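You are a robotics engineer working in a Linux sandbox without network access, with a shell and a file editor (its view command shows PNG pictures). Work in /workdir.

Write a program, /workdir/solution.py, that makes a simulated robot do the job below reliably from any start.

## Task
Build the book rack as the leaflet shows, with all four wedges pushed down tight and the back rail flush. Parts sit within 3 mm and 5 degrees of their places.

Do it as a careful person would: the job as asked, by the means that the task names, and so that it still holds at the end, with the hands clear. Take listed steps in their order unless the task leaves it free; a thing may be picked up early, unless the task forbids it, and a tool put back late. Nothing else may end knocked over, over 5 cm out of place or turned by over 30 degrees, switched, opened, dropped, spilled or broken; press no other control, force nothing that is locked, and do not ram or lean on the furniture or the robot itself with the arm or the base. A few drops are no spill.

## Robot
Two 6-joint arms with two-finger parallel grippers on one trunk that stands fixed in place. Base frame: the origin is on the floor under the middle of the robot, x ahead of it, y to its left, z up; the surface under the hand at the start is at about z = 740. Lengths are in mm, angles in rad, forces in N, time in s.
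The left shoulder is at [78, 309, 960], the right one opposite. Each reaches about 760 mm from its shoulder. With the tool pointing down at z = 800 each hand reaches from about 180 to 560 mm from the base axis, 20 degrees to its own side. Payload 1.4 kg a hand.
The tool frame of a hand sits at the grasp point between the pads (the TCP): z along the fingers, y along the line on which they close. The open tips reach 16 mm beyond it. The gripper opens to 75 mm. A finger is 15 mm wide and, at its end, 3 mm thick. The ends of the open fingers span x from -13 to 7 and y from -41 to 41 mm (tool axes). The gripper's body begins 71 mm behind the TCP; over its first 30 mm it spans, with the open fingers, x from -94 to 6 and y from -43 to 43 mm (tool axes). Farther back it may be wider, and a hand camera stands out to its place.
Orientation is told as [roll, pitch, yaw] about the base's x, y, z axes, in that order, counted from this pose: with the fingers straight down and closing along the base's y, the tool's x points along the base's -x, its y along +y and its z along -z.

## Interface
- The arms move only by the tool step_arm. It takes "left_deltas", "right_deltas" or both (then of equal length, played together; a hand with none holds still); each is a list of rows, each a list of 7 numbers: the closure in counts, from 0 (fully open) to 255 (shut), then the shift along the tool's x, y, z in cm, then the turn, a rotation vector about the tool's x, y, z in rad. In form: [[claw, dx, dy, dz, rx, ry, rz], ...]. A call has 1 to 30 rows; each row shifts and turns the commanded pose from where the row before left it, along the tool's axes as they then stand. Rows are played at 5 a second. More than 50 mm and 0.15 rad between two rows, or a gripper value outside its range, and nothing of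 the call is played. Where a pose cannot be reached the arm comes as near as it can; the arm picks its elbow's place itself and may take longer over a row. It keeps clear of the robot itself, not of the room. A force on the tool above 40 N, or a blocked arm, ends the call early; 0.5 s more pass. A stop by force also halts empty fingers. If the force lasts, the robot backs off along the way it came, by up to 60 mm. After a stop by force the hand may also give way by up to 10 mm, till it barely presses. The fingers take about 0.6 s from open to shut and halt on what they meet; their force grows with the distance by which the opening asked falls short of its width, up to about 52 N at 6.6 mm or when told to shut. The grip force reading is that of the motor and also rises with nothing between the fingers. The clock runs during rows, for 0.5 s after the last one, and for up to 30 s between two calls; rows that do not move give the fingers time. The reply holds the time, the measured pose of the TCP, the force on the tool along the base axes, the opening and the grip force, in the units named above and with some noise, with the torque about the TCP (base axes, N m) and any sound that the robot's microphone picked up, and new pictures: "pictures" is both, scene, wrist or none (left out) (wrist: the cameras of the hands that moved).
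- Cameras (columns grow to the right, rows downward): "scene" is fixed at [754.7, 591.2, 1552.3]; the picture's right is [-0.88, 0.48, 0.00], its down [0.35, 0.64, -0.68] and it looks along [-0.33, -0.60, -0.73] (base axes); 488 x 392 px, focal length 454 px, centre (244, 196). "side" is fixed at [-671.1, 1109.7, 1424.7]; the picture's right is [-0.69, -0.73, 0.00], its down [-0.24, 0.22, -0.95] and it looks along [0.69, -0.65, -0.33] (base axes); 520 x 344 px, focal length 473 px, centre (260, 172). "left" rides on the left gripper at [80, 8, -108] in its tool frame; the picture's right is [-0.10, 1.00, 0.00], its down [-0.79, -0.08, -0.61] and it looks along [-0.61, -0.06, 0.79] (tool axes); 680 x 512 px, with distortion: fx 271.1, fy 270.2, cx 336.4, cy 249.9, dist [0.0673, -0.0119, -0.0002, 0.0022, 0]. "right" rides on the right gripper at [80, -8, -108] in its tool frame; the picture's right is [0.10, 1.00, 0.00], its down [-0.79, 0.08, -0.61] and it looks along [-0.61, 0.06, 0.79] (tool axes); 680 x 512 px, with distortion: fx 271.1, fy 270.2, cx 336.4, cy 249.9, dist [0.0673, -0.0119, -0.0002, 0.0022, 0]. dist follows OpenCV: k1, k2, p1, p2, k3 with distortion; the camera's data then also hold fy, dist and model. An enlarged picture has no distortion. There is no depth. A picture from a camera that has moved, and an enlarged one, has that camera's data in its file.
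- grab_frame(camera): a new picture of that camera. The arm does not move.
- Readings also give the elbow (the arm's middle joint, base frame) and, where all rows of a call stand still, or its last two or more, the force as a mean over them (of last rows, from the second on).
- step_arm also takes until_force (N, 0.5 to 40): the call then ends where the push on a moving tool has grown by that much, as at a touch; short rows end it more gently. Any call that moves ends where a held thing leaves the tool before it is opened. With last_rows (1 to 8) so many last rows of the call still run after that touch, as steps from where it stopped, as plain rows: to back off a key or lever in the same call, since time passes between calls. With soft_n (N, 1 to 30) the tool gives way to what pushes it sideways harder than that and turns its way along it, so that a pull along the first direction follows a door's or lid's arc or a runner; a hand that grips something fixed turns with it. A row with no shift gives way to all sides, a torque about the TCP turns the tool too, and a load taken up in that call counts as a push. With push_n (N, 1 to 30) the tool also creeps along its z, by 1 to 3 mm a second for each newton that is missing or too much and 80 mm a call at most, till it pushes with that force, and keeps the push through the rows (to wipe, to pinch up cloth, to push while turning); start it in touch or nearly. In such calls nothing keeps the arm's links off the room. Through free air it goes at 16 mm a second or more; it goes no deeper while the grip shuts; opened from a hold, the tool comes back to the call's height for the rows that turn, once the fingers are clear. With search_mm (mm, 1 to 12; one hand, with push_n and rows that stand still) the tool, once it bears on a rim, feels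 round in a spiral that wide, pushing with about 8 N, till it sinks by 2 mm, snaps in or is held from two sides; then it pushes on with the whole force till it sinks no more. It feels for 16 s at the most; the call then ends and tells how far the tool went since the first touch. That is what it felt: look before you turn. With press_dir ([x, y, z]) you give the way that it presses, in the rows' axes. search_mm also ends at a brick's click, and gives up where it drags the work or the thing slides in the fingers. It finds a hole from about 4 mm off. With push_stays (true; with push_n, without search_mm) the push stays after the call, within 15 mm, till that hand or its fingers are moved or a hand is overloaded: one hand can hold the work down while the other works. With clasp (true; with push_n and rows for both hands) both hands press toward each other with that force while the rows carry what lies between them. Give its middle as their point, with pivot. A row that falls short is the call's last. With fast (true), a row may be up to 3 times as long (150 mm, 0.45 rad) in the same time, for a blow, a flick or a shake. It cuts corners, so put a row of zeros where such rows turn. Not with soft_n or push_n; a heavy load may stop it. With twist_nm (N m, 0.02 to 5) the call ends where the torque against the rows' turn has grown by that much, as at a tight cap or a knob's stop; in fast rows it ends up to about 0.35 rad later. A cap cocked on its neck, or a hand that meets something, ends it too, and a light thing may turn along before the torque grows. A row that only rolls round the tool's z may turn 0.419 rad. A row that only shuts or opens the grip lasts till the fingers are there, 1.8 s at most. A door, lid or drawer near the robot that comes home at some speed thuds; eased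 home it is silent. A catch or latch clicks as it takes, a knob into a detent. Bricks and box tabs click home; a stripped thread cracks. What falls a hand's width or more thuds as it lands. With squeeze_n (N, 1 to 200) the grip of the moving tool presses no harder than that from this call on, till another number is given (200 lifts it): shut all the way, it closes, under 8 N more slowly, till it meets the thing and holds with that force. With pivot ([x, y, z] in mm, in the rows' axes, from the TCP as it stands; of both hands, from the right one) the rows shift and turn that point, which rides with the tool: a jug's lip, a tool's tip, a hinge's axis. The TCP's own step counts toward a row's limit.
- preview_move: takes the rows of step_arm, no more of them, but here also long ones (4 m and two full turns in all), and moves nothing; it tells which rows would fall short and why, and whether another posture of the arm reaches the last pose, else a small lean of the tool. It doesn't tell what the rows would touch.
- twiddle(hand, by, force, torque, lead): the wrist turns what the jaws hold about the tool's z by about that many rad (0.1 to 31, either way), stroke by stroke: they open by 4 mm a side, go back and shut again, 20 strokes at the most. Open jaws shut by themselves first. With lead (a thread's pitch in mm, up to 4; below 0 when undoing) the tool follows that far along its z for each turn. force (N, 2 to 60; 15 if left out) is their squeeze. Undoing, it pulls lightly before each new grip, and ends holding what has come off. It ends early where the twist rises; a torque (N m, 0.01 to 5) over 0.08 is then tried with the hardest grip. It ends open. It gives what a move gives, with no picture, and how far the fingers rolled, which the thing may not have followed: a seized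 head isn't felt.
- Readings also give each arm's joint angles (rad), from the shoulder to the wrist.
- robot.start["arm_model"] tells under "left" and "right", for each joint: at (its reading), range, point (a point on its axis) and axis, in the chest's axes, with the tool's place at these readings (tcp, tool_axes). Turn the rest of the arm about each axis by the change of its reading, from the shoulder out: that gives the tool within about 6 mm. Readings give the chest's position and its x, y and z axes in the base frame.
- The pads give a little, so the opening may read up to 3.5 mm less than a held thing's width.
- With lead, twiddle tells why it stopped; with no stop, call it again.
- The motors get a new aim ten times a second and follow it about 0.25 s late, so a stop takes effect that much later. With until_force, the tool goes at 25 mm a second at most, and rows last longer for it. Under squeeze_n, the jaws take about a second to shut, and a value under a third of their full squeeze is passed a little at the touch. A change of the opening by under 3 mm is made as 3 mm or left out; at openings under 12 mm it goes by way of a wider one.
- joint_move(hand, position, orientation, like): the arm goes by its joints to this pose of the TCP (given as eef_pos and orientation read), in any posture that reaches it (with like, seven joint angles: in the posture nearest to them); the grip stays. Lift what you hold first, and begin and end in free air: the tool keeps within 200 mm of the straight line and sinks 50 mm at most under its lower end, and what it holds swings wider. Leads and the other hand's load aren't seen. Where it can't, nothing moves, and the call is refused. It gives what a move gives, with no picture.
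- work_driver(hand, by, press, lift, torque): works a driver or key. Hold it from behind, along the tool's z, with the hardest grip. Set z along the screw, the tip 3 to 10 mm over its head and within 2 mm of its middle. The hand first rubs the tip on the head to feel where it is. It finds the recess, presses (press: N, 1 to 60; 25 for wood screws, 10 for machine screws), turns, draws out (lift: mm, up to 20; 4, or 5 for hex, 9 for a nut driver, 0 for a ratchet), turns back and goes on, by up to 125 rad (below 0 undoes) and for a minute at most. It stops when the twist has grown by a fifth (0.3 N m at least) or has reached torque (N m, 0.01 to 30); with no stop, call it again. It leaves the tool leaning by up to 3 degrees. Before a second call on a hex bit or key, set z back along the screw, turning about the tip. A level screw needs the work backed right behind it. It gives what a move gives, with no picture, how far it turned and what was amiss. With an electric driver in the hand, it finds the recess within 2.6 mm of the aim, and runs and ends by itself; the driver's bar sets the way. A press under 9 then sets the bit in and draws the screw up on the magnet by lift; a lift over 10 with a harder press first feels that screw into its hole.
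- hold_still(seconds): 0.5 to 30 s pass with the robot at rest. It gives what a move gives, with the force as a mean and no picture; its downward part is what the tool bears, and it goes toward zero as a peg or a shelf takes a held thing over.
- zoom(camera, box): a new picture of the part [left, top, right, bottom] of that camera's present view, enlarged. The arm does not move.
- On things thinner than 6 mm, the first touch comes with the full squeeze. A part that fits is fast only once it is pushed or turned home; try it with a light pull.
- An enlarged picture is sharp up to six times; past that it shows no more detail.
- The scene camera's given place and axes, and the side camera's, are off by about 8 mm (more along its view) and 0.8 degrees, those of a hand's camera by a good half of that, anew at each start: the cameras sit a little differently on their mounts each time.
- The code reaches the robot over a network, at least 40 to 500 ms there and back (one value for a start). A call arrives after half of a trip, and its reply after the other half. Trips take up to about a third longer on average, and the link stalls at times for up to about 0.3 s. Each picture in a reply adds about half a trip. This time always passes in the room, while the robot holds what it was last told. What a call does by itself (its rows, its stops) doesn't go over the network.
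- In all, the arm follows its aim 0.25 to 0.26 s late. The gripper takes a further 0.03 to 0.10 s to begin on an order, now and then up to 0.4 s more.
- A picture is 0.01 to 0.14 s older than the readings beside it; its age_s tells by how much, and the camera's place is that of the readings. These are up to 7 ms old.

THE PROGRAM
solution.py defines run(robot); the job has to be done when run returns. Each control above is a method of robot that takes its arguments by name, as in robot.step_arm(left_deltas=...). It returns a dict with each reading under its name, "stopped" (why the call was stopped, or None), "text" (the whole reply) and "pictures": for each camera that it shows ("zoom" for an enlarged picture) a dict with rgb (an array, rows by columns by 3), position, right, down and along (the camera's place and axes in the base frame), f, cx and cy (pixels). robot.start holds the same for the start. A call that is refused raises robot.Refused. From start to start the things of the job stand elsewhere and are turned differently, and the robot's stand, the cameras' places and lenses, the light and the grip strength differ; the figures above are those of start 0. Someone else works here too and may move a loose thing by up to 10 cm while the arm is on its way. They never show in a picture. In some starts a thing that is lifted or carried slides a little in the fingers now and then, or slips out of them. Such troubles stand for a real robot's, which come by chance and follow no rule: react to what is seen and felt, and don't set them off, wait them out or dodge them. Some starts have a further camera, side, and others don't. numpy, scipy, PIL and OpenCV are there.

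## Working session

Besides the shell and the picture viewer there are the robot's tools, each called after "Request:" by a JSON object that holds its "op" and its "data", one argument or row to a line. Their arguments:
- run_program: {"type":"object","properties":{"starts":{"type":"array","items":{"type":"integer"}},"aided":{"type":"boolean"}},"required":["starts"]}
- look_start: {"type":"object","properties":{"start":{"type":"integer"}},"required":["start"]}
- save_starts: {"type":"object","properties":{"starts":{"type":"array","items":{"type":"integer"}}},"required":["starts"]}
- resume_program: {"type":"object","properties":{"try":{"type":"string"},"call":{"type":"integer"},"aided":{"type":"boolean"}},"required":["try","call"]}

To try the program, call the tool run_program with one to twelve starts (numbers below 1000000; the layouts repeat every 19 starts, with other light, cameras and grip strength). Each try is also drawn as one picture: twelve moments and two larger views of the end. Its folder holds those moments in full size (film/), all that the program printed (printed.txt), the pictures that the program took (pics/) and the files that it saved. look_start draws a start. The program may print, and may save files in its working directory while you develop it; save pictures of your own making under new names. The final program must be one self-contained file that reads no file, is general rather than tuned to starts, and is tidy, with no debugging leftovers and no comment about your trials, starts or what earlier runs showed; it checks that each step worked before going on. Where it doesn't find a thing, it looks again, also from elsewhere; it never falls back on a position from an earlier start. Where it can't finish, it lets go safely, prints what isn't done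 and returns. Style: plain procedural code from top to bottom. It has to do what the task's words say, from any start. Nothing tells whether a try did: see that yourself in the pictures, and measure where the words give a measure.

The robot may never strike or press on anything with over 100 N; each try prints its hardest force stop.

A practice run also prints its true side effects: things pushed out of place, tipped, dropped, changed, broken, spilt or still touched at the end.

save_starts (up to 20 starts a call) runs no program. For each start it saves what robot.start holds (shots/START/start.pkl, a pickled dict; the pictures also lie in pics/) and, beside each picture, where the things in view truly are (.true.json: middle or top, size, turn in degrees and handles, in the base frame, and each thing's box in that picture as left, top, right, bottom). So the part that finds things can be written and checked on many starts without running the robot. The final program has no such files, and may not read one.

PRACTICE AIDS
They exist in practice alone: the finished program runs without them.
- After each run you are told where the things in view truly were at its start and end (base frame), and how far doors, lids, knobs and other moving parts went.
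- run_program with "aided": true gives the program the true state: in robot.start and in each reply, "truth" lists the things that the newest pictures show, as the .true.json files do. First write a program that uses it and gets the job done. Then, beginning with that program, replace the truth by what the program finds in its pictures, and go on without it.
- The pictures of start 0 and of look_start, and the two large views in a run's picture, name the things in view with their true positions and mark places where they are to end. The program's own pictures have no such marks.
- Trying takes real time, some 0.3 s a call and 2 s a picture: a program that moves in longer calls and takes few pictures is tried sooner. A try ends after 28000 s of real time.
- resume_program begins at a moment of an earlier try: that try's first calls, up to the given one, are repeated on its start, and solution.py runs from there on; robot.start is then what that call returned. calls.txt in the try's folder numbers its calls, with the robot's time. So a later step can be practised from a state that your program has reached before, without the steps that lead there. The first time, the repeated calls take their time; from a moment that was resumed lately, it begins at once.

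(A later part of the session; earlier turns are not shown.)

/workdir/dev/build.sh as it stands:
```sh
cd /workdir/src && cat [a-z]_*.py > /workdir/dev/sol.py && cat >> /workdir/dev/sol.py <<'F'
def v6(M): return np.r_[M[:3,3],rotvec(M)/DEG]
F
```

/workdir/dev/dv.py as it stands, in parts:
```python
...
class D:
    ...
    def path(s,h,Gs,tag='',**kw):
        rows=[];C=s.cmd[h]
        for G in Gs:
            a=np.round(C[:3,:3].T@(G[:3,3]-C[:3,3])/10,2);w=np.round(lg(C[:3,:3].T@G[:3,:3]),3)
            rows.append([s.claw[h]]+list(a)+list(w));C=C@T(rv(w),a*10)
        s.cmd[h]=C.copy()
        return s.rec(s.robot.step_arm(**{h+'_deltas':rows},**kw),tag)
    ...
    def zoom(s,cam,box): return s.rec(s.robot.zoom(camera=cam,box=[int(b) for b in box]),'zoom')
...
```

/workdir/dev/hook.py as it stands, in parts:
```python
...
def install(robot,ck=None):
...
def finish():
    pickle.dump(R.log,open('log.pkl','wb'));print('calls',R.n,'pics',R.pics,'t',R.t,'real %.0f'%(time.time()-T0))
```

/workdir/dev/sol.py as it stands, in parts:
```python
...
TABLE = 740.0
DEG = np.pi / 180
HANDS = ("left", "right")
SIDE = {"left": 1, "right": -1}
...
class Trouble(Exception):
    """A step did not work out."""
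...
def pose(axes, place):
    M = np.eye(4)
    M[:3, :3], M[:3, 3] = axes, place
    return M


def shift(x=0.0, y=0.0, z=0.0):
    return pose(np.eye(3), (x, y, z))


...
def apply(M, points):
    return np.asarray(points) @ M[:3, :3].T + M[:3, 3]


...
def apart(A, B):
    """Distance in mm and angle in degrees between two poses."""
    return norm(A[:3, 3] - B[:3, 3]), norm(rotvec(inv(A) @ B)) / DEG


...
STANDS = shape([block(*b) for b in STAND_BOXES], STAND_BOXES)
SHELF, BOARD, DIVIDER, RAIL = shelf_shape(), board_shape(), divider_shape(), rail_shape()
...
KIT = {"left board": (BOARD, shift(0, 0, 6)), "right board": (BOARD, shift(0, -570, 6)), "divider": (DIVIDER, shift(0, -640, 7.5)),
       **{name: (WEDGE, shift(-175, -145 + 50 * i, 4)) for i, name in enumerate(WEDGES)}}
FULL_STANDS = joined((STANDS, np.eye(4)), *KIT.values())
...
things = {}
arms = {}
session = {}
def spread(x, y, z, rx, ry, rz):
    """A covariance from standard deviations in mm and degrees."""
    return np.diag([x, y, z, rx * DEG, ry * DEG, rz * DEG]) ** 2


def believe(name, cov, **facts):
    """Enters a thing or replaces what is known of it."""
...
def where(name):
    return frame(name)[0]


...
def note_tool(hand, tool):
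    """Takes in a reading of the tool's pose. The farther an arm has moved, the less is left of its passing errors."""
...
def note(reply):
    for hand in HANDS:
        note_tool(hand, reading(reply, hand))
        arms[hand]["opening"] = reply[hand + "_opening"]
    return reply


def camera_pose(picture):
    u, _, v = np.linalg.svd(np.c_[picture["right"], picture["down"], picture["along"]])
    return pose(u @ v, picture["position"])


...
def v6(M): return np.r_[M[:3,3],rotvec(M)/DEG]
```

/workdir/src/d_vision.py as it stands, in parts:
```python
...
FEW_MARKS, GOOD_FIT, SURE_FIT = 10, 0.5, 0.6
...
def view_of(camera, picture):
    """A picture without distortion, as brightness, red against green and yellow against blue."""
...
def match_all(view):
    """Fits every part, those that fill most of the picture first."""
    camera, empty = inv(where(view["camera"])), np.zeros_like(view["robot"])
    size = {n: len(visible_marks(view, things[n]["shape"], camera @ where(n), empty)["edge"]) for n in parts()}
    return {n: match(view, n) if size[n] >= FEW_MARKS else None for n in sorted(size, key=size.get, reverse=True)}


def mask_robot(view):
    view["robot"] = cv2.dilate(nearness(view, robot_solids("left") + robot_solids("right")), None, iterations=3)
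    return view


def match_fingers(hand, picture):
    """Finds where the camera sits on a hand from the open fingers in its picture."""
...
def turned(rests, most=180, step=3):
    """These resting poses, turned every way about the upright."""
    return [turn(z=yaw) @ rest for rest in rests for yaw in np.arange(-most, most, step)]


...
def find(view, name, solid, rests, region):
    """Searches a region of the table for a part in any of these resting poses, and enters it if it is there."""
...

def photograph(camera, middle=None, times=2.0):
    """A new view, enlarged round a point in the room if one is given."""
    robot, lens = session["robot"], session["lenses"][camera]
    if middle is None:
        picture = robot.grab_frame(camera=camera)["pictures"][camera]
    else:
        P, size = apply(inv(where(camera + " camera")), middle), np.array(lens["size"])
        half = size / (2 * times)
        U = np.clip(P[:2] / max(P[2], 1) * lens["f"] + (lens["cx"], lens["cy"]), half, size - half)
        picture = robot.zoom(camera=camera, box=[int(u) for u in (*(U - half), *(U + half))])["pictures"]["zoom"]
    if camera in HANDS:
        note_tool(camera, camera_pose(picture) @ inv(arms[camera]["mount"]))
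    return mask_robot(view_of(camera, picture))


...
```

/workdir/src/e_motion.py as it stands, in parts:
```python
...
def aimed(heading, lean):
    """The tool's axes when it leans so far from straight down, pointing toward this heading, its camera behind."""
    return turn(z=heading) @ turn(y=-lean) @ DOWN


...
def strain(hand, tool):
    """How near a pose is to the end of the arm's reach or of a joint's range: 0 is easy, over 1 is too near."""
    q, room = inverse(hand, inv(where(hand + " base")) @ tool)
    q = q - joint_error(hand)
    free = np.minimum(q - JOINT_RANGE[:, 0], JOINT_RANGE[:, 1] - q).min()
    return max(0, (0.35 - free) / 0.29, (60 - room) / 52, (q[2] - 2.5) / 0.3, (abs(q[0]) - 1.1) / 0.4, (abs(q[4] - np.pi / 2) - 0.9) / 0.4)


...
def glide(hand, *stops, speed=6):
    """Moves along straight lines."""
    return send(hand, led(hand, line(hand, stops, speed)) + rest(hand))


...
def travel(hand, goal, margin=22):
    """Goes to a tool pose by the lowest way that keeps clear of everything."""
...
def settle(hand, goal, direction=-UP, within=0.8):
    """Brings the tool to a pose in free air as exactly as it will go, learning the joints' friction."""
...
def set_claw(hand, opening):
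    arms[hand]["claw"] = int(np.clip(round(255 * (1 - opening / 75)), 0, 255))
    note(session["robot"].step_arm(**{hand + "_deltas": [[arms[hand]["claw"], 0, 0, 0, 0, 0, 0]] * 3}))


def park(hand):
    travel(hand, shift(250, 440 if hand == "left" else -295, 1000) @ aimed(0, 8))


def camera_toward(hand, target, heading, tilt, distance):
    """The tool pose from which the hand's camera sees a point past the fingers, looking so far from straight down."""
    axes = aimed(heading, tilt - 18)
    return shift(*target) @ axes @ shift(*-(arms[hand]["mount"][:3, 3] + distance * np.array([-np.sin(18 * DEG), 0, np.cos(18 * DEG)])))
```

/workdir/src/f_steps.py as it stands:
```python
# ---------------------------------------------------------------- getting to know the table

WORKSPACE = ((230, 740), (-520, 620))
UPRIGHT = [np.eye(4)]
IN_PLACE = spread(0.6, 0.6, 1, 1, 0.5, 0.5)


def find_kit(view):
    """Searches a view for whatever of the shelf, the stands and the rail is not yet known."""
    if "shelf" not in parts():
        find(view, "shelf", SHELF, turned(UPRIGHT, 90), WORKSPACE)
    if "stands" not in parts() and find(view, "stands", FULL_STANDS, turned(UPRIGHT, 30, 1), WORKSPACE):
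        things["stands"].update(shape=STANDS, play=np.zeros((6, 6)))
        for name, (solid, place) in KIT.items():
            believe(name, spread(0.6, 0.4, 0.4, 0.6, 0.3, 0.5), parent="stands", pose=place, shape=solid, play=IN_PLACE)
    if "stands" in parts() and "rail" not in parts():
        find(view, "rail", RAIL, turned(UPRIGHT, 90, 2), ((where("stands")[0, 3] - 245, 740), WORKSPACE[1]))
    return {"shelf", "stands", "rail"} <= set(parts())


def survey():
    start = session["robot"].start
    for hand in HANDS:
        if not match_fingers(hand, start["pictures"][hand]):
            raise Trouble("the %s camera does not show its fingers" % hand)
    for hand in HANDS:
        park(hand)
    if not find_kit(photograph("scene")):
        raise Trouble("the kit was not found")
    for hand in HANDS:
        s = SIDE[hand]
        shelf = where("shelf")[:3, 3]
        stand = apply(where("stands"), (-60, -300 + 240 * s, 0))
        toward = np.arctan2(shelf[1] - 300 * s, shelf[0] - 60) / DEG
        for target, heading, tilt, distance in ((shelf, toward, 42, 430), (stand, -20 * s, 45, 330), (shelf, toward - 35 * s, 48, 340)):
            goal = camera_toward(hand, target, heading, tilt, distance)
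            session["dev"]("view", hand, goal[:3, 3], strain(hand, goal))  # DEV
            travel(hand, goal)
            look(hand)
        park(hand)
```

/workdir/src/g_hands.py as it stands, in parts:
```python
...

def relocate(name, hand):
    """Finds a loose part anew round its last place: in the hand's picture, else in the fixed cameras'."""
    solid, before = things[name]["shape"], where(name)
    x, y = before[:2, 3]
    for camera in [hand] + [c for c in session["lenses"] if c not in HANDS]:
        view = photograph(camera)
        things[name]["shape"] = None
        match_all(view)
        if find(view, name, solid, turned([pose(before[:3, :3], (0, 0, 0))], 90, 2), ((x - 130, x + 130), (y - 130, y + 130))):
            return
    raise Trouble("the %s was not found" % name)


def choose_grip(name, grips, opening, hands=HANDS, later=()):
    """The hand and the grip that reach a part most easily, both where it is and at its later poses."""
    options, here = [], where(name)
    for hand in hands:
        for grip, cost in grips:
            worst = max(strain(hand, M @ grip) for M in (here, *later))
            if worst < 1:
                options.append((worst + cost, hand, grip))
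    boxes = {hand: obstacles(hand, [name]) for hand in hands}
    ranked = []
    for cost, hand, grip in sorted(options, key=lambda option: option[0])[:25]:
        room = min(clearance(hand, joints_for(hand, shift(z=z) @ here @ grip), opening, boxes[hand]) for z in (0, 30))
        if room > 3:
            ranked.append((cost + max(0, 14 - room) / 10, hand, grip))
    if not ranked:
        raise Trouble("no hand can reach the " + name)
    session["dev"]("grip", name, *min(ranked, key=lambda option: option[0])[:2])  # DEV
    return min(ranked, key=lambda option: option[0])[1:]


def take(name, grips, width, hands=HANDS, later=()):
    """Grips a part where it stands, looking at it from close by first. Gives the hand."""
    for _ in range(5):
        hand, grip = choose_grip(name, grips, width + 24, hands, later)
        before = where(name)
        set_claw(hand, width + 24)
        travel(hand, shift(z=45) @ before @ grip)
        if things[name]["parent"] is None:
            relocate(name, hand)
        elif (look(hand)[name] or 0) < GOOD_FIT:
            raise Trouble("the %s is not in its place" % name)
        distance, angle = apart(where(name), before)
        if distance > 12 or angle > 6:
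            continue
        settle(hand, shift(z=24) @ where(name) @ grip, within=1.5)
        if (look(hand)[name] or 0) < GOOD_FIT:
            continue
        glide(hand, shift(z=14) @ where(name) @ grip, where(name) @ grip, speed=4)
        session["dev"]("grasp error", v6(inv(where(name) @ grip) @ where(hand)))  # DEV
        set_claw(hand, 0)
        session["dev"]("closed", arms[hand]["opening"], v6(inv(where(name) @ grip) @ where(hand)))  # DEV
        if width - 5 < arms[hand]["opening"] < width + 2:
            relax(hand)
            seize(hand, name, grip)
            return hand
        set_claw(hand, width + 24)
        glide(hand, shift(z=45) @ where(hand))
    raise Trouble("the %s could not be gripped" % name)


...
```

View /workdir/pics/m.png

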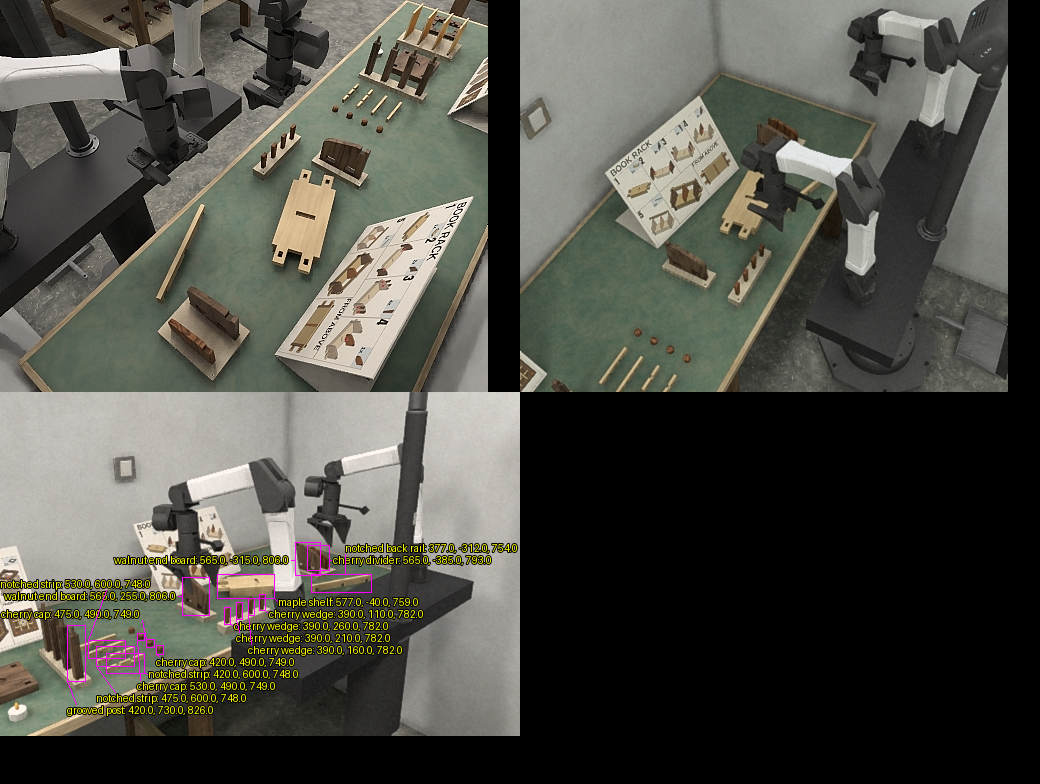

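```bash
cd /workdir; python3 - <<'E'
import re
def sub(f,a,b):
    s=open(f).read();assert a in s,(f,a);open(f,'w').write(s.replace(a,b))
s=open('src/d_vision.py').read()
i=s.index('def photograph')
s=s[:i]+'''def photograph(camera, points=None):
    """A new view, enlarged round some points in the room if any are given."""
    robot, lens = session["robot"], session["lenses"][camera]
    if points is not None:
        P, size = apply(inv(where(camera + " camera")), points), np.array(lens["size"])
        U = np.clip(P[:, :2] / np.maximum(P[:, 2:], 1) * lens["f"] + (lens["cx"], lens["cy"]), 0, size)
        share = np.clip(np.max((np.ptp(U, axis=0) + 30) / size), 0.25, 1)
        corner = np.clip((U.min(0) + U.max(0) - share * size) / 2, 0, (1 - share) * size)
    if points is None or share > 0.85:
        picture = robot.grab_frame(camera=camera)["pictures"][camera]
    else:
        picture = robot.zoom(camera=camera, box=[int(u) for u in (*corner, *(corner + share * size))])["pictures"]["zoom"]
    if camera in HANDS:
        note_tool(camera, camera_pose(picture) @ inv(arms[camera]["mount"]))
    return mask_robot(view_of(camera, picture))


def look(camera, points=None):
    """Takes a picture and fits the parts in it. Gives the share of each part's edges that fit."""
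    view = photograph(camera, points)
    session["view"] = view  # DEV
    return match_all(view)


def shows(camera, name):
    return (look(camera)[name] or 0) > GOOD_FIT
'''
open('src/d_vision.py','w').write(s)
sub('src/e_motion.py','''    travel(hand, shift(250, 440 if hand == "left" else -295, 1000) @ aimed(0, 8))
''','''    travel(hand, shift(100, 580, 1000) @ aimed(50, 8) if hand == "left" else shift(250, -295, 1000) @ aimed(0, 8))
''')
open('src/f_steps.py','w').write('''# ---------------------------------------------------------------- getting to know the table

WORKSPACE = ((230, 740), (-520, 620))
UPRIGHT = [np.eye(4)]
IN_PLACE = spread(0.6, 0.6, 1, 1, 0.5, 0.5)


def view_from(hand, target, swing, tilt, distance):
    """Takes a hand's camera to a view of a point, swung so far from the way that the arm points. Tells whether it could."""
    heading = np.arctan2(target[1] - 300 * SIDE[hand], target[0] - 60) / DEG + swing
    goal = camera_toward(hand, target, heading, tilt, distance)
    if strain(hand, goal) > 1:
        return False
    travel(hand, goal)
    return True


def views_of(region):
    """Views of a region of the table, one after the other: the fixed camera's, then the hands' from several sides."""
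    corners = np.array([(x, y, z) for x in region[0] for y in region[1] for z in (TABLE, TABLE + 100)])
    yield photograph("scene", corners)
    x, y = np.mean(region, 1)
    for hand in sorted(HANDS, key=lambda hand: -SIDE[hand] * y):
        own = (x, y + SIDE[hand] * max(0, np.ptp(region[1]) / 2 - 400), TABLE)
        for swing, tilt in ((0, 40), (-35, 45), (35, 45), (0, 55)):
            if view_from(hand, own, swing * SIDE[hand], tilt, 430):
                yield photograph(hand)
        park(hand)
        yield photograph("scene", corners)


def seek(name, solid, rests, region):
    if name in things:
        things[name]["shape"] = None
    for view in views_of(region):
        match_all(view)
        if find(view, name, solid, rests, region):
            return
    raise Trouble("the %s was not found" % name)


def survey():
    """Finds the kit, and sets the arms and cameras right by looking at it from several sides."""
    start = session["robot"].start
    for hand in HANDS:
        if not match_fingers(hand, start["pictures"][hand]):
            raise Trouble("the %s camera does not show its fingers" % hand)
    for hand in HANDS:
        park(hand)
    seek("stands", FULL_STANDS, turned(UPRIGHT, 30, 1), WORKSPACE)
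    things["stands"].update(shape=STANDS, play=np.zeros((6, 6)))
    for name, (solid, place) in KIT.items():
        believe(name, spread(0.6, 0.4, 0.4, 0.6, 0.3, 0.5), parent="stands", pose=place, shape=solid, play=IN_PLACE)
    x, y = where("stands")[:2, 3]
    seek("shelf", SHELF, turned(UPRIGHT, 90), ((x - 200, x + 130), (y - 560, y - 40)))
    seek("rail", RAIL, turned(UPRIGHT, 90, 2), ((x - 245, x + 130), (y - 720, y - 40)))
    for hand in HANDS:
        s = SIDE[hand]
        shelf, stand = where("shelf")[:3, 3], apply(where("stands"), (-60, -300 + 240 * s, 0))
        for target, swing, tilt, distance in ((shelf, 0, 42, 430), (stand, -15 * s, 45, 330), (shelf, -35 * s, 48, 340)):
            if view_from(hand, target, swing, tilt, distance):
                look(hand)
        park(hand)


''')
s=open('src/g_hands.py').read()
i=s.index('def relocate');j=s.index('def choose_grip')
s=s[:i]+'''def recheck(name, hand):
    """Tells whether a part is where it is thought to be. A loose part that is not is sought round that place."""
    if shows(hand, name):
        return True
    if things[name]["parent"] is not None:
        raise Trouble("the %s is not in its place" % name)
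    before = where(name)
    x, y = before[:2, 3]
    glide(hand, shift(z=70) @ where(hand), speed=15)
    park(hand)
    seek(name, things[name]["shape"], turned([pose(before[:3, :3], (0, 0, 0))], 90, 2), ((x - 130, x + 130), (y - 130, y + 130)))
    return False


'''+s[j:]
s=s.replace('''        if things[name]["parent"] is None:
            relocate(name, hand)
        elif (look(hand)[name] or 0) < GOOD_FIT:
            raise Trouble("the %s is not in its place" % name)
        distance, angle = apart(where(name), before)
        if distance > 12 or angle > 6:
            continue
        settle(hand, shift(z=24) @ where(name) @ grip, within=1.5)
        if (look(hand)[name] or 0) < GOOD_FIT:
            continue
''','''        if not recheck(name, hand):
            continue
        settle(hand, shift(z=24) @ where(name) @ grip, within=1.5)
        if not recheck(name, hand):
            continue
''').replace('''        before = where(name)
        set_claw(hand, width + 24)
        travel(hand, shift(z=45) @ before @ grip)''','''        set_claw(hand, width + 24)
        travel(hand, shift(z=45) @ where(name) @ grip)''')
open('src/g_hands.py','w').write(s)
sub('src/h_steps.py','relocate(','recheck(')
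E
sh dev/build.sh; python3 dev/lay.py 2>&1 | head -30
```

```text
0 [565. 255.] shelf [577. -40.] -33 rail [ 377. -312.] -18 ['scene', 'right', 'left', 'side'] [280.5, 430.7, 973.2] [292.1, -159.8, 975.7] []
1 [565. 355.] shelf [554.  58.] -5 rail [398. -60.] 1 ['scene', 'right', 'left', 'side'] [301.8, 145.4, 975.3] [268.8, -56.7, 1011.8] []
2 [565. 305.] shelf [560.  56.] 9 rail [ 412. -241.] -14 ['scene', 'right', 'left', 'side'] [299.0, 143.2, 976.0] [264.0, -458.8, 973.1] []
3 [565. 405.] shelf [521.  83.] 6 rail [378. -49.] -17 ['scene', 'right', 'left', 'side'] [317.5, 237.1, 975.1] [287.1, -415.9, 973.9] []
4 [515. 255.] shelf [474. -95.] -9 rail [600. -39.] 2 ['scene', 'right', 'left', 'side'] [309.6, 123.2, 976.1] [306.0, -129.8, 976.6] []
5 [565. 305.] shelf [525. 115.] -18 rail [ 393. -200.] -33 ['scene', 'right', 'left', 'side'] [299.6, 144.6, 1000.0] [301.8, -138.1, 975.8] []
6 [565. 305.] shelf [558.  60.] -28 rail [ 394. -255.] 30 ['scene', 'right', 'left', 'side'] [261.3, 461.9, 1019.0] [308.7, -129.7, 976.3] []
7 [515. 455.] shelf [532. 233.] 19 rail [339. -31.] 20 ['scene', 'right', 'left', 'side'] [318.6, 313.0, 1007.9] [271.3, 9.5, 998.3] []
8 [565. 255.] shelf [538. -49.] 2 rail [ 353. -102.] -24 ['scene', 'right', 'left', 'side'] [273.6, 448.9, 972.0] [294.0, -155.7, 975.5] []
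9 [565. 355.] shelf [565. 182.] 44 rail [ 404. -173.] -12 ['scene', 'right', 'left', 'side'] [232.9, 495.3, 972.4] [269.6, -50.6, 975.4] []
10 [565. 305.] shelf [563. -43.] 35 rail [ 357. -125.] -12 ['scene', 'right', 'left', 'side'] [309.7, 117.9, 976.4] [306.3, -128.8, 1009.9] []
11 [515. 355.] shelf [508.  88.] -11 rail [364.  11.] -4 ['scene', 'right', 'left', 'side'] [325.9, 270.8, 974.6] [265.3, -75.3, 974.7] []
12 [565. 305.] shelf [598.  53.] -23 rail [446. -80.] 1 ['scene', 'right', 'left', 'side'] [301.1, 137.3, 1017.5] [274.0, -449.2, 1002.8] []
13 [515. 305.] shelf [497.  34.] 2 rail [ 348. -238.] 23 ['scene', 'right', 'left', 'side'] [312.7, 108.4, 977.3] [297.0, -152.1, 976.1] []
14 [565. 305.] shelf [568. -21.] 19 rail [ 384. -147.] -11 ['scene', 'right', 'left', 'side'] [301.7, 148.4, 1000.1] [317.3, -107.0, 976.5] []
15 [515. 355.] shelf [465. 176.] -3 rail [ 333. -169.] 17 ['scene', 'right', 'left', 'side'] [316.1, 242.0, 1026.6] [269.3, -59.4, 975.6] [('book rack leaflet', [696.0, 104.0, 873.0])]
16 [515. 255.] shelf [544. -61.] 18 rail [315. -62.] 16 ['scene', 'right', 'left', 'side'] [303.6, 138.8, 976.1] [284.1, -174.3, 1011.9] []
17 [565. 305.] shelf [569.  79.] 44 rail [355. -90.] -7 ['scene', 'right', 'left', 'side'] [341.8, 196.3, 976.9] [309.1, -119.3, 976.9] []
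18 [515. 405.] shelf [548. 151.] 17 rail [345. -11.] 24 ['scene', 'right', 'left', 'side'] [312.7, 247.1, 1022.2] [295.7, -398.8, 972.2] []
```

Request:
{"op": "run_program", "data": {
  "starts": [16,3]
}}

```text
start 16: the program ran to its end; ended at 295 s after 110 calls; force stops 0; side effects: none; picture: runs/013_start16/film.png
truly, at the start (base frame, mm): maple shelf middle [544.0, -61.0, 759.0], turned 108.0 degrees; walnut end board middle [515.0, 255.0, 806.0], turned -90.0 degrees; walnut end board middle [515.0, -315.0, 806.0], turned -90.0 degrees; cherry wedge middle [340.0, 260.0, 782.0], turned -90.0 degrees; cherry wedge middle [340.0, 210.0, 782.0], turned -90.0 degrees; cherry wedge middle [340.0, 160.0, 782.0], turned -90.0 degrees; cherry wedge middle [340.0, 110.0, 782.0], turned -90.0 degrees; cherry divider middle [515.0, -385.0, 793.0], turned -90.0 degrees; notched back rail middle [315.0, -62.0, 754.0], turned -74.0 degrees; cherry cap middle [370.0, 490.0, 749.0], turned -90.0 degrees; cherry cap middle [425.0, 490.0, 749.0], turned -90.0 degrees; cherry cap middle [480.0, 490.0, 749.0], turned -90.0 degrees
truly, at the end (base frame, mm): maple shelf middle [376.0, -110.0, 759.0], turned 92.0 degrees; walnut end board middle [515.0, 255.0, 806.0], turned -90.0 degrees; walnut end board middle [515.0, -315.0, 806.0], turned -90.0 degrees; cherry wedge middle [340.0, 260.0, 782.0], turned -90.0 degrees; cherry wedge middle [340.0, 210.0, 782.0], turned -90.0 degrees; cherry wedge middle [340.0, 160.0, 782.0], turned -90.0 degrees; cherry wedge middle [340.0, 110.0, 782.0], turned -90.0 degrees; cherry divider middle [515.0, -385.0, 793.0], turned -90.0 degrees; notched back rail middle [415.0, -478.0, 754.0], turned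 -180.0 degrees; grooved post middle [370.0, 730.0, 826.0], turned 180.0 degrees; notched strip middle [370.0, 600.0, 748.0], turned -90.0 degrees; cherry cap middle [370.0, 490.0, 749.0], turned -90.0 degrees; notched strip middle [425.0, 600.0, 748.0], turned -90.0 degrees; cherry cap middle [425.0, 490.0, 749.0], turned -90.0 degrees; notched strip middle [480.0, 600.0, 748.0], turned -90.0 degrees
calls 110 pics 26 t 295.0 real 287

start 3: the program ran to its end; ended at 180 s after 67 calls; force stops 0; side effects: none; picture: runs/013_start3/film.png
truly, at the start (base frame, mm): maple shelf middle [521.0, 83.0, 759.0], turned 96.0 degrees; walnut end board middle [565.0, 405.0, 806.0], turned -90.0 degrees; walnut end board middle [565.0, -165.0, 806.0], turned -90.0 degrees; cherry wedge middle [390.0, 410.0, 782.0], turned -90.0 degrees; cherry wedge middle [390.0, 360.0, 782.0], turned -90.0 degrees; cherry wedge middle [390.0, 310.0, 782.0], turned -90.0 degrees; cherry wedge middle [390.0, 260.0, 782.0], turned -90.0 degrees; cherry divider middle [565.0, -235.0, 793.0], turned -90.0 degrees; notched back rail middle [378.0, -49.0, 754.0], turned 73.0 degrees
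truly, at the end (base frame, mm): maple shelf middle [417.0, 34.0, 759.0], turned 91.0 degrees; walnut end board middle [565.0, 405.0, 806.0], turned -90.0 degrees; walnut end board middle [565.0, -165.0, 806.0], turned -90.0 degrees; cherry wedge middle [390.0, 410.0, 782.0], turned -90.0 degrees; cherry wedge middle [390.0, 360.0, 782.0], turned -90.0 degrees; cherry wedge middle [390.0, 310.0, 782.0], turned -90.0 degrees; cherry wedge middle [390.0, 260.0, 782.0], turned -90.0 degrees; cherry divider middle [565.0, -235.0, 793.0], turned -90.0 degrees; notched back rail middle [468.0, -331.0, 754.0], turned 0.0 degrees; cherry cap middle [420.0, 640.0, 749.0], turned -90.0 degrees; notched strip middle [420.0, 750.0, 748.0], turned -90.0 degrees; cherry cap middle [475.0, 640.0, 749.0], turned -90.0 degrees
calls 67 pics 19 t 180.0 real 185
```

```bash
cd /workdir; cat runs/013_start16/dev.txt | cut -c1-200 | sed -n '10,200p'; echo; cat runs/013_start3/dev.txt | cut -c1-200
```

```text
16 48 see right camera shelf:268/31/0.94/0/2 stands:174/1/0.88/0/7 rightboard:112/4/0.82/19/5 leftboard:57/1/0.82/11/2 wedge1:27/1/0.81/18/3 wedge2:22/1/0.82/22/4 wedge3:20/1/0.75/10/2 wedge4:20/1/0.7
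18 53 see right camera shelf:200/3/0.93/4/2 stands:153/1/0.98/0/12 rightboard:70/2/0.86/8/2 rail:124/5/0.99/11/2 leftboard:92/1/0.74/59/11 divider:70/2/0.93/12/4
20 57 see right camera shelf:372/8/0.92/3/4 rail:130/7/0.92/5/0 stands:77/0/0.91/0/1 leftboard:30/1/0.77/32/6 wedge1:23/1/0.91/4/2 wedge2:16/1/0.81/4/1 wedge3:17/1/0.65/8/1 wedge4:13/1/0.54/11/2
21 63 CHECKPOINT survey real 66
21 63 grip rail 0.0 right
24 71 see right camera rail:235/12/0.94/0/1 leftboard:105/2/0.83/6/8 stands:76/0/0.92/0/13 shelf:78/7/0.69/5/1
25 75 settle right [ 0.1   0.18 -0.58 -0.03  0.35  0.16] [3.51 0.51]
26 78 settle right [ 0.   -0.2  -0.12 -0.16  0.04  0.05] [2.54 0.44]
27 81 settle right [-0.1  -0.02  0.15 -0.38  0.24  0.01] [1.53 0.38]
28 81 see right camera stands:71/3/0.89/0/2 leftboard:95/1/0.86/14/5 rail:83/10/0.99/18/2 shelf:73/8/0.59/2/0
29 84 grasp error [-1.03 -0.01 -1.23 -0.02 -0.25 -0.04]
30 86 closed 11.5 [-1.2  -0.17 -1.18 -0.05 -0.14  0.01]
33 89 see right camera stands:95/3/0.99/0/4 leftboard:92/1/0.83/13/4 rail:73/6/0.84/0/0 shelf:72/8/0.71/1/0 wedge1:20/1/0.85/26/3 wedge3:14/1/1.00/1/1 wedge4:10/1/0.90/12/2
36 101 see right camera rightboard:126/6/0.87/2/2 shelf:25/6/0.69/32/11 stands:109/1/1.00/0/12 divider:61/2/0.95/4/1 rail:73/6/0.96/0/0
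37 105 settle right [ 0.    0.22 -0.26  0.28 -0.32 -0.17] [0.96 0.41]
42 112 see right camera rightboard:127/5/0.82/1/0 shelf:39/6/0.79/2/3 stands:101/0/0.98/0/4 divider:46/2/0.98/2/1 rail:74/17/1.00/0/0
43 118 CHECKPOINT rail real 125
43 118 shelf off 185.7 16.8
43 118 grip shelf 0.0 left
47 130 see left camera shelf:257/12/0.97/12/6 rightboard:45/1/0.51/13/8 stands:32/2/0.85/0/8
48 134 settle left [-0.1   0.13 -0.19 -0.59  0.24  0.21] [3.31 0.69]
49 137 settle left [ 0.12  0.16 -0.15  0.18  0.35 -0.15] [0.81 0.45]
50 137 see left camera shelf:257/11/0.98/0/0 rightboard:37/1/0.78/20/5 stands:26/1/1.00/0/0
51 141 grasp error [-1.01  0.53 -1.07  0.21 -0.16 -0.11]
52 142 closed 27.8 [-1.12  0.29 -1.01  0.21 -0.16 -0.1 ]
54 150 dragged [13.77  1.51  1.85 -0.46 -0.64  2.19]
58 154 see left camera shelf:260/17/0.95/0/2 rail:44/2/0.84/1/1 stands:19/3/0.84/0/2 wedge1:25/13/0.97/9/9
60 164 shelf off 15.96 2.38
60 164 grip shelf 0.0 left
64 176 see left camera shelf:270/9/0.96/0/0 rightboard:34/1/0.76/16/11 stands:34/1/0.79/0/4 rail:51/2/0.88/4/0 wedge1:28/8/0.96/2/0
65 181 settle left [ 0.05 -0.03 -0.14  0.2  -0.23  0.09] [1.29 0.22]
66 181 see left camera shelf:259/10/0.98/1/0 rightboard:24/1/0.92/6/2 stands:38/1/1.00/0/3 rail:51/2/0.78/1/1 wedge1:18/8/1.00/0/0
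67 184 grasp error [ 2.78  0.37 -0.52  0.1   0.27 -0.15]
68 186 closed 27.8 [ 3.03  0.57 -0.66  0.13  0.27 -0.21]
70 190 dragged [12.35  0.09  1.73 -0.51 -0.6   1.63]
74 195 see left camera shelf:246/15/0.98/0/1 rightboard:20/2/0.90/0/1 stands:36/2/0.97/0/1 rail:51/2/0.84/2/1 wedge1:23/9/0.96/3/0
76 206 shelf off 13.31 1.8
76 206 grip shelf 0.0 left
80 218 see left camera shelf:272/9/0.98/0/1 rightboard:29/1/0.86/4/2 stands:35/0/0.91/0/1 rail:51/2/0.92/1/0 wedge1:29/8/0.93/1/0
81 222 settle left [ 0.05  0.01  0.18 -0.07 -0.04  0.21] [1.37 0.23]
82 222 see left camera shelf:264/10/0.97/2/0 rightboard:24/1/0.88/13/3 stands:41/0/0.98/0/0 rail:51/2/0.78/0/1 wedge1:15/8/1.00/0/0
83 226 grasp error [ 0.72 -1.7   0.33  0.24  0.16 -0.42]
84 228 closed 27.8 [ 1.05 -0.74  0.52  0.19  0.15 -0.32]
86 232 dragged [11.4   0.13  1.04 -0.24 -0.3   1.78]
90 237 see left camera shelf:256/15/0.96/0/1 rightboard:20/2/0.90/1/1 stands:35/2/0.97/0/0 rail:51/2/0.86/1/1 wedge1:17/10/1.00/0/0
92 248 shelf off 12.03 1.91
92 248 grip shelf 0.0 left
96 259 see left camera shelf:270/9/0.98/0/1 rightboard:29/1/0.86/1/1 stands:35/0/0.94/0/0 rail:51/2/0.84/1/0 wedge1:30/8/0.97/0/0
97 264 settle left [-0.05  0.22 -0.66  0.57  0.06 -0.3 ] [1.94 0.3 ]
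98 267 settle left [-0.21  0.09 -0.22 -0.09 -0.2   0.11] [1.86 0.37]
99 270 settle left [-0.08  0.08  0.11  0.14 -0.03 -0.3 ] [1.8  0.31]
100 270 see left camera shelf:264/10/0.98/0/0 rightboard:24/1/0.88/1/0 stands:41/0/0.95/0/0 rail:51/2/0.82/0/1 wedge1:13/8/1.00/0/0
101 274 grasp error [-0.84 -1.47 -1.03  0.47  0.28 -0.26]
102 275 closed 27.8 [-0.96 -1.37 -1.05  0.35  0.28 -0.26]
104 280 dragged [ 9.58  0.68  0.59 -0.11  0.26  1.7 ]
108 284 see left camera shelf:259/15/0.96/0/1 rightboard:21/2/0.90/0/1 stands:34/2/0.97/0/0 rail:51/2/0.78/2/1 wedge1:17/10/1.00/0/0
110 295 shelf off 11.24 2.01
110 295 CHECKPOINT shelf real 287

3 10 see scene camera 
3 10 see scene camera stands:176/3/0.69/0/4
4 10 see scene camera stands:161/0/0.98/0/2 leftboard:66/2/0.91/1/1 rightboard:64/1/0.91/1/1 divider:39/1/0.87/1/1 wedge1:16/1/0.81/1/0 wedge2:16/1/0.81/0/0 wedge3:16/1/0.75/0/0 wedge4:16/1/0.69/1/1
4 10 see scene camera shelf:198/2/0.74/0/1
5 10 see scene camera shelf:179/2/0.75/2/0 stands:149/0/0.95/0/0 leftboard:60/1/0.80/2/1 rightboard:58/1/0.86/2/1 divider:33/1/0.91/1/0 wedge2:13/1/0.77/1/0 wedge3:13/1/0.77/1/0 wedge4:13/1/0.69/2/1 w
5 10 see scene camera rail:74/2/0.99/0/0
7 21 see left camera shelf:278/32/0.90/0/1 rail:133/4/0.95/21/1 stands:96/1/0.96/0/2 rightboard:37/1/0.62/11/4 leftboard:49/2/0.80/6/1 divider:18/1/0.78/43/10
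9 27 see left camera shelf:247/6/0.88/1/2 stands:186/1/0.98/0/13 leftboard:35/2/0.74/34/8 rightboard:62/1/0.74/12/4 wedge3:43/3/0.77/2/1 wedge4:46/3/0.83/7/2 wedge2:41/2/0.44/2/0 wedge1:40/2/0.52/1/0 
11 31 see left camera shelf:330/8/0.82/1/2 rail:93/5/0.87/22/1 rightboard:74/1/0.65/29/8 stands:34/0/0.88/0/0
14 43 see right camera shelf:278/30/0.94/1/2 stands:126/0/0.85/0/4 rightboard:109/4/0.92/33/9 rail:107/4/0.93/1/0 leftboard:16/1/0.75/1/1 wedge1:19/1/0.68/10/2 wedge2:16/1/0.75/2/1 wedge3:14/1/0.93/4/
16 48 see right camera shelf:169/4/0.93/0/1 stands:168/1/1.00/0/8 rightboard:58/2/0.95/11/2 rail:82/7/1.00/6/0 divider:76/2/0.93/7/4 leftboard:24/1/0.58/3/1 wedge1:22/1/0.86/3/1 wedge2:16/1/0.88/0/0 w
18 53 see right camera shelf:323/8/0.93/4/4 rail:190/4/1.00/2/0 stands:47/0/1.00/0/0 leftboard:61/1/0.77/11/5
19 59 CHECKPOINT survey real 65
19 59 grip rail 0.0 right
22 66 see right camera shelf:276/7/0.95/1/1 rail:299/9/1.00/7/0 stands:23/1/1.00/0/2 leftboard:18/1/0.67/2/1
23 70 settle right [-0.08 -0.06 -0.36  0.22  0.31 -0.01] [2.86 0.43]
24 73 settle right [ 0.01  0.16 -0.45  0.21  0.08  0.08] [1.85 0.13]
25 76 settle right [ 0.18 -0.03  0.26 -0.18  0.12 -0.06] [1.52 0.24]
26 76 see right camera shelf:263/7/0.94/0/0 rail:195/10/1.00/15/0 stands:19/0/0.68/0/0 leftboard:15/1/0.67/4/1
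27 80 grasp error [ 1.33  0.68 -0.75 -0.01  0.03  0.23]
28 81 closed 11.3 [ 1.06  1.09 -0.62 -0.06  0.03  0.13]
31 84 see right camera shelf:257/7/0.95/0/0 rail:53/6/1.00/0/0
34 94 see right camera rightboard:124/6/0.98/3/2 stands:98/0/0.98/0/3 divider:49/2/0.98/7/1 rail:53/4/1.00/1/0 shelf:51/4/0.88/16/2
35 98 settle right [-0.02 -0.25 -0.05 -0.27 -0.09  0.05] [3.15 0.56]
36 101 settle right [ 0.11 -0.04 -0.18  0.06  0.07  0.07] [1.68 0.17]
41 108 see right camera rail:306/19/1.00/0/0 rightboard:132/5/0.97/2/1 stands:99/0/0.99/0/1 divider:48/2/0.96/2/1 shelf:46/4/0.91/1/0
42 114 CHECKPOINT rail real 125
42 114 shelf off 113.16 6.41
42 114 grip shelf 0.0 left
46 124 see left camera shelf:244/11/0.11/142/32 wedge1:120/10/0.47/0/1 rightboard:45/2/0.71/3/3 stands:31/3/0.84/0/3 rail:39/2/0.82/1/0
50 135 see scene camera stands:97/0/0.81/0/1 rightboard:59/1/0.92/10/2 leftboard:32/2/1.00/8/2 divider:12/1/1.00/19/3 wedge1:21/1/0.81/2/0 wedge2:11/1/0.82/2/0 rail:10/2/1.00/12/0
50 135 see scene camera shelf:280/3/0.84/0/1
50 135 grip shelf 0.0 left
54 147 see left camera shelf:245/10/0.91/2/4 rightboard:47/1/0.77/13/4 rail:28/1/0.64/2/0 stands:10/0/1.00/0/3
55 151 settle left [ 0.05  0.58 -1.    0.22 -0.25  0.01] [3.58 0.25]
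56 154 settle left [-0.08 -0.14  0.29 -0.04 -0.05  0.05] [1.37 0.19]
57 154 see left camera shelf:242/10/0.92/1/1 rightboard:29/1/0.86/20/4 rail:28/1/0.86/0/0
58 158 grasp error [ 0.64 -0.54 -0.54  0.18  0.15  0.03]
59 159 closed 27.7 [ 0.32 -0.47 -0.38  0.06  0.03  0.03]
61 165 dragged [ 3.27 -1.69  0.38 -0.19 -0.02  0.59]
65 170 see left camera shelf:244/16/0.95/0/2 rightboard:42/3/0.83/3/4 stands:38/3/0.92/0/4 rail:34/2/0.82/2/0 wedge1:39/8/0.97/1/0
67 180 shelf off 3.94 0.76
67 180 CHECKPOINT shelf real 185
```

```bash
cd /workdir; cat > solution.py <<'E'
import sys
sys.path.insert(0,'/workdir/dev')
import sol,hook
from sol import *
def run(robot):
    R=hook.install(robot,'/workdir/runs/013_start3/ck/0067.pkl')
    try:
        for hand,xy,heading,lean in (('left',(-30,-150),0,5),('left',(-60,-150),-90,40),('right',(-10,-430),0,30)):
            set_claw(hand,0)
            spot=where('stands')@shift(*xy,0)
            tool=spot@aimed(heading,lean)@shift(z=-16)
            travel(hand,shift(z=30)@tool)
            for z in (10,2,-4,-8,-12,-16,-20,-26,-32,-20,-10,0,30):
                st=glide(hand,shift(z=z)@tool,speed=4)
                r=R.hold_still(seconds=0.6);note(r)
                hook.dev(hand,z,st,v6(inv(spot)@where(hand)@shift(z=16)@inv(aimed(heading,lean))),np.array(r[hand+'_ft_force']),np.array(r[hand+'_ft_torque']))
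            park(hand)
    except Trouble as e: print(e)
    finally: hook.finish()
E
ls runs/013_start3/ck
```

```text
0019.pkl
0042.pkl
0067.pkl
```

Request:
{"op": "resume_program", "data": {
  "try": "013_start3",
  "call": 67
}}

```text
start 3: the program ran to its end; ended at 344 s after 91 calls; force stops 0; side effects: none; picture: runs/014_start3/film.png
truly, at the start (base frame, mm): maple shelf middle [521.0, 83.0, 759.0], turned 96.0 degrees; walnut end board middle [565.0, 405.0, 806.0], turned -90.0 degrees; walnut end board middle [565.0, -165.0, 806.0], turned -90.0 degrees; cherry wedge middle [390.0, 410.0, 782.0], turned -90.0 degrees; cherry wedge middle [390.0, 360.0, 782.0], turned -90.0 degrees; cherry wedge middle [390.0, 310.0, 782.0], turned -90.0 degrees; cherry wedge middle [390.0, 260.0, 782.0], turned -90.0 degrees; cherry divider middle [565.0, -235.0, 793.0], turned -90.0 degrees; notched back rail middle [378.0, -49.0, 754.0], turned 73.0 degrees
truly, at the end (base frame, mm): maple shelf middle [417.0, 34.0, 759.0], turned 91.0 degrees; walnut end board middle [566.0, 395.0, 806.0], turned -90.0 degrees; walnut end board middle [565.0, -165.0, 806.0], turned -90.0 degrees; cherry wedge middle [390.0, 410.0, 782.0], turned -90.0 degrees; cherry wedge middle [390.0, 360.0, 782.0], turned -90.0 degrees; cherry wedge middle [390.0, 310.0, 782.0], turned -90.0 degrees; cherry wedge middle [390.0, 260.0, 782.0], turned -90.0 degrees; cherry divider middle [565.0, -235.0, 793.0], turned -90.0 degrees; notched back rail middle [468.0, -331.0, 754.0], turned 0.0 degrees; cherry cap middle [420.0, 640.0, 749.0], turned -90.0 degrees; notched strip middle [420.0, 750.0, 748.0], turned -90.0 degrees; cherry cap middle [475.0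, 640.0, 749.0], turned -90.0 degrees
calls 158 pics 0 t 344.0 real 207
```

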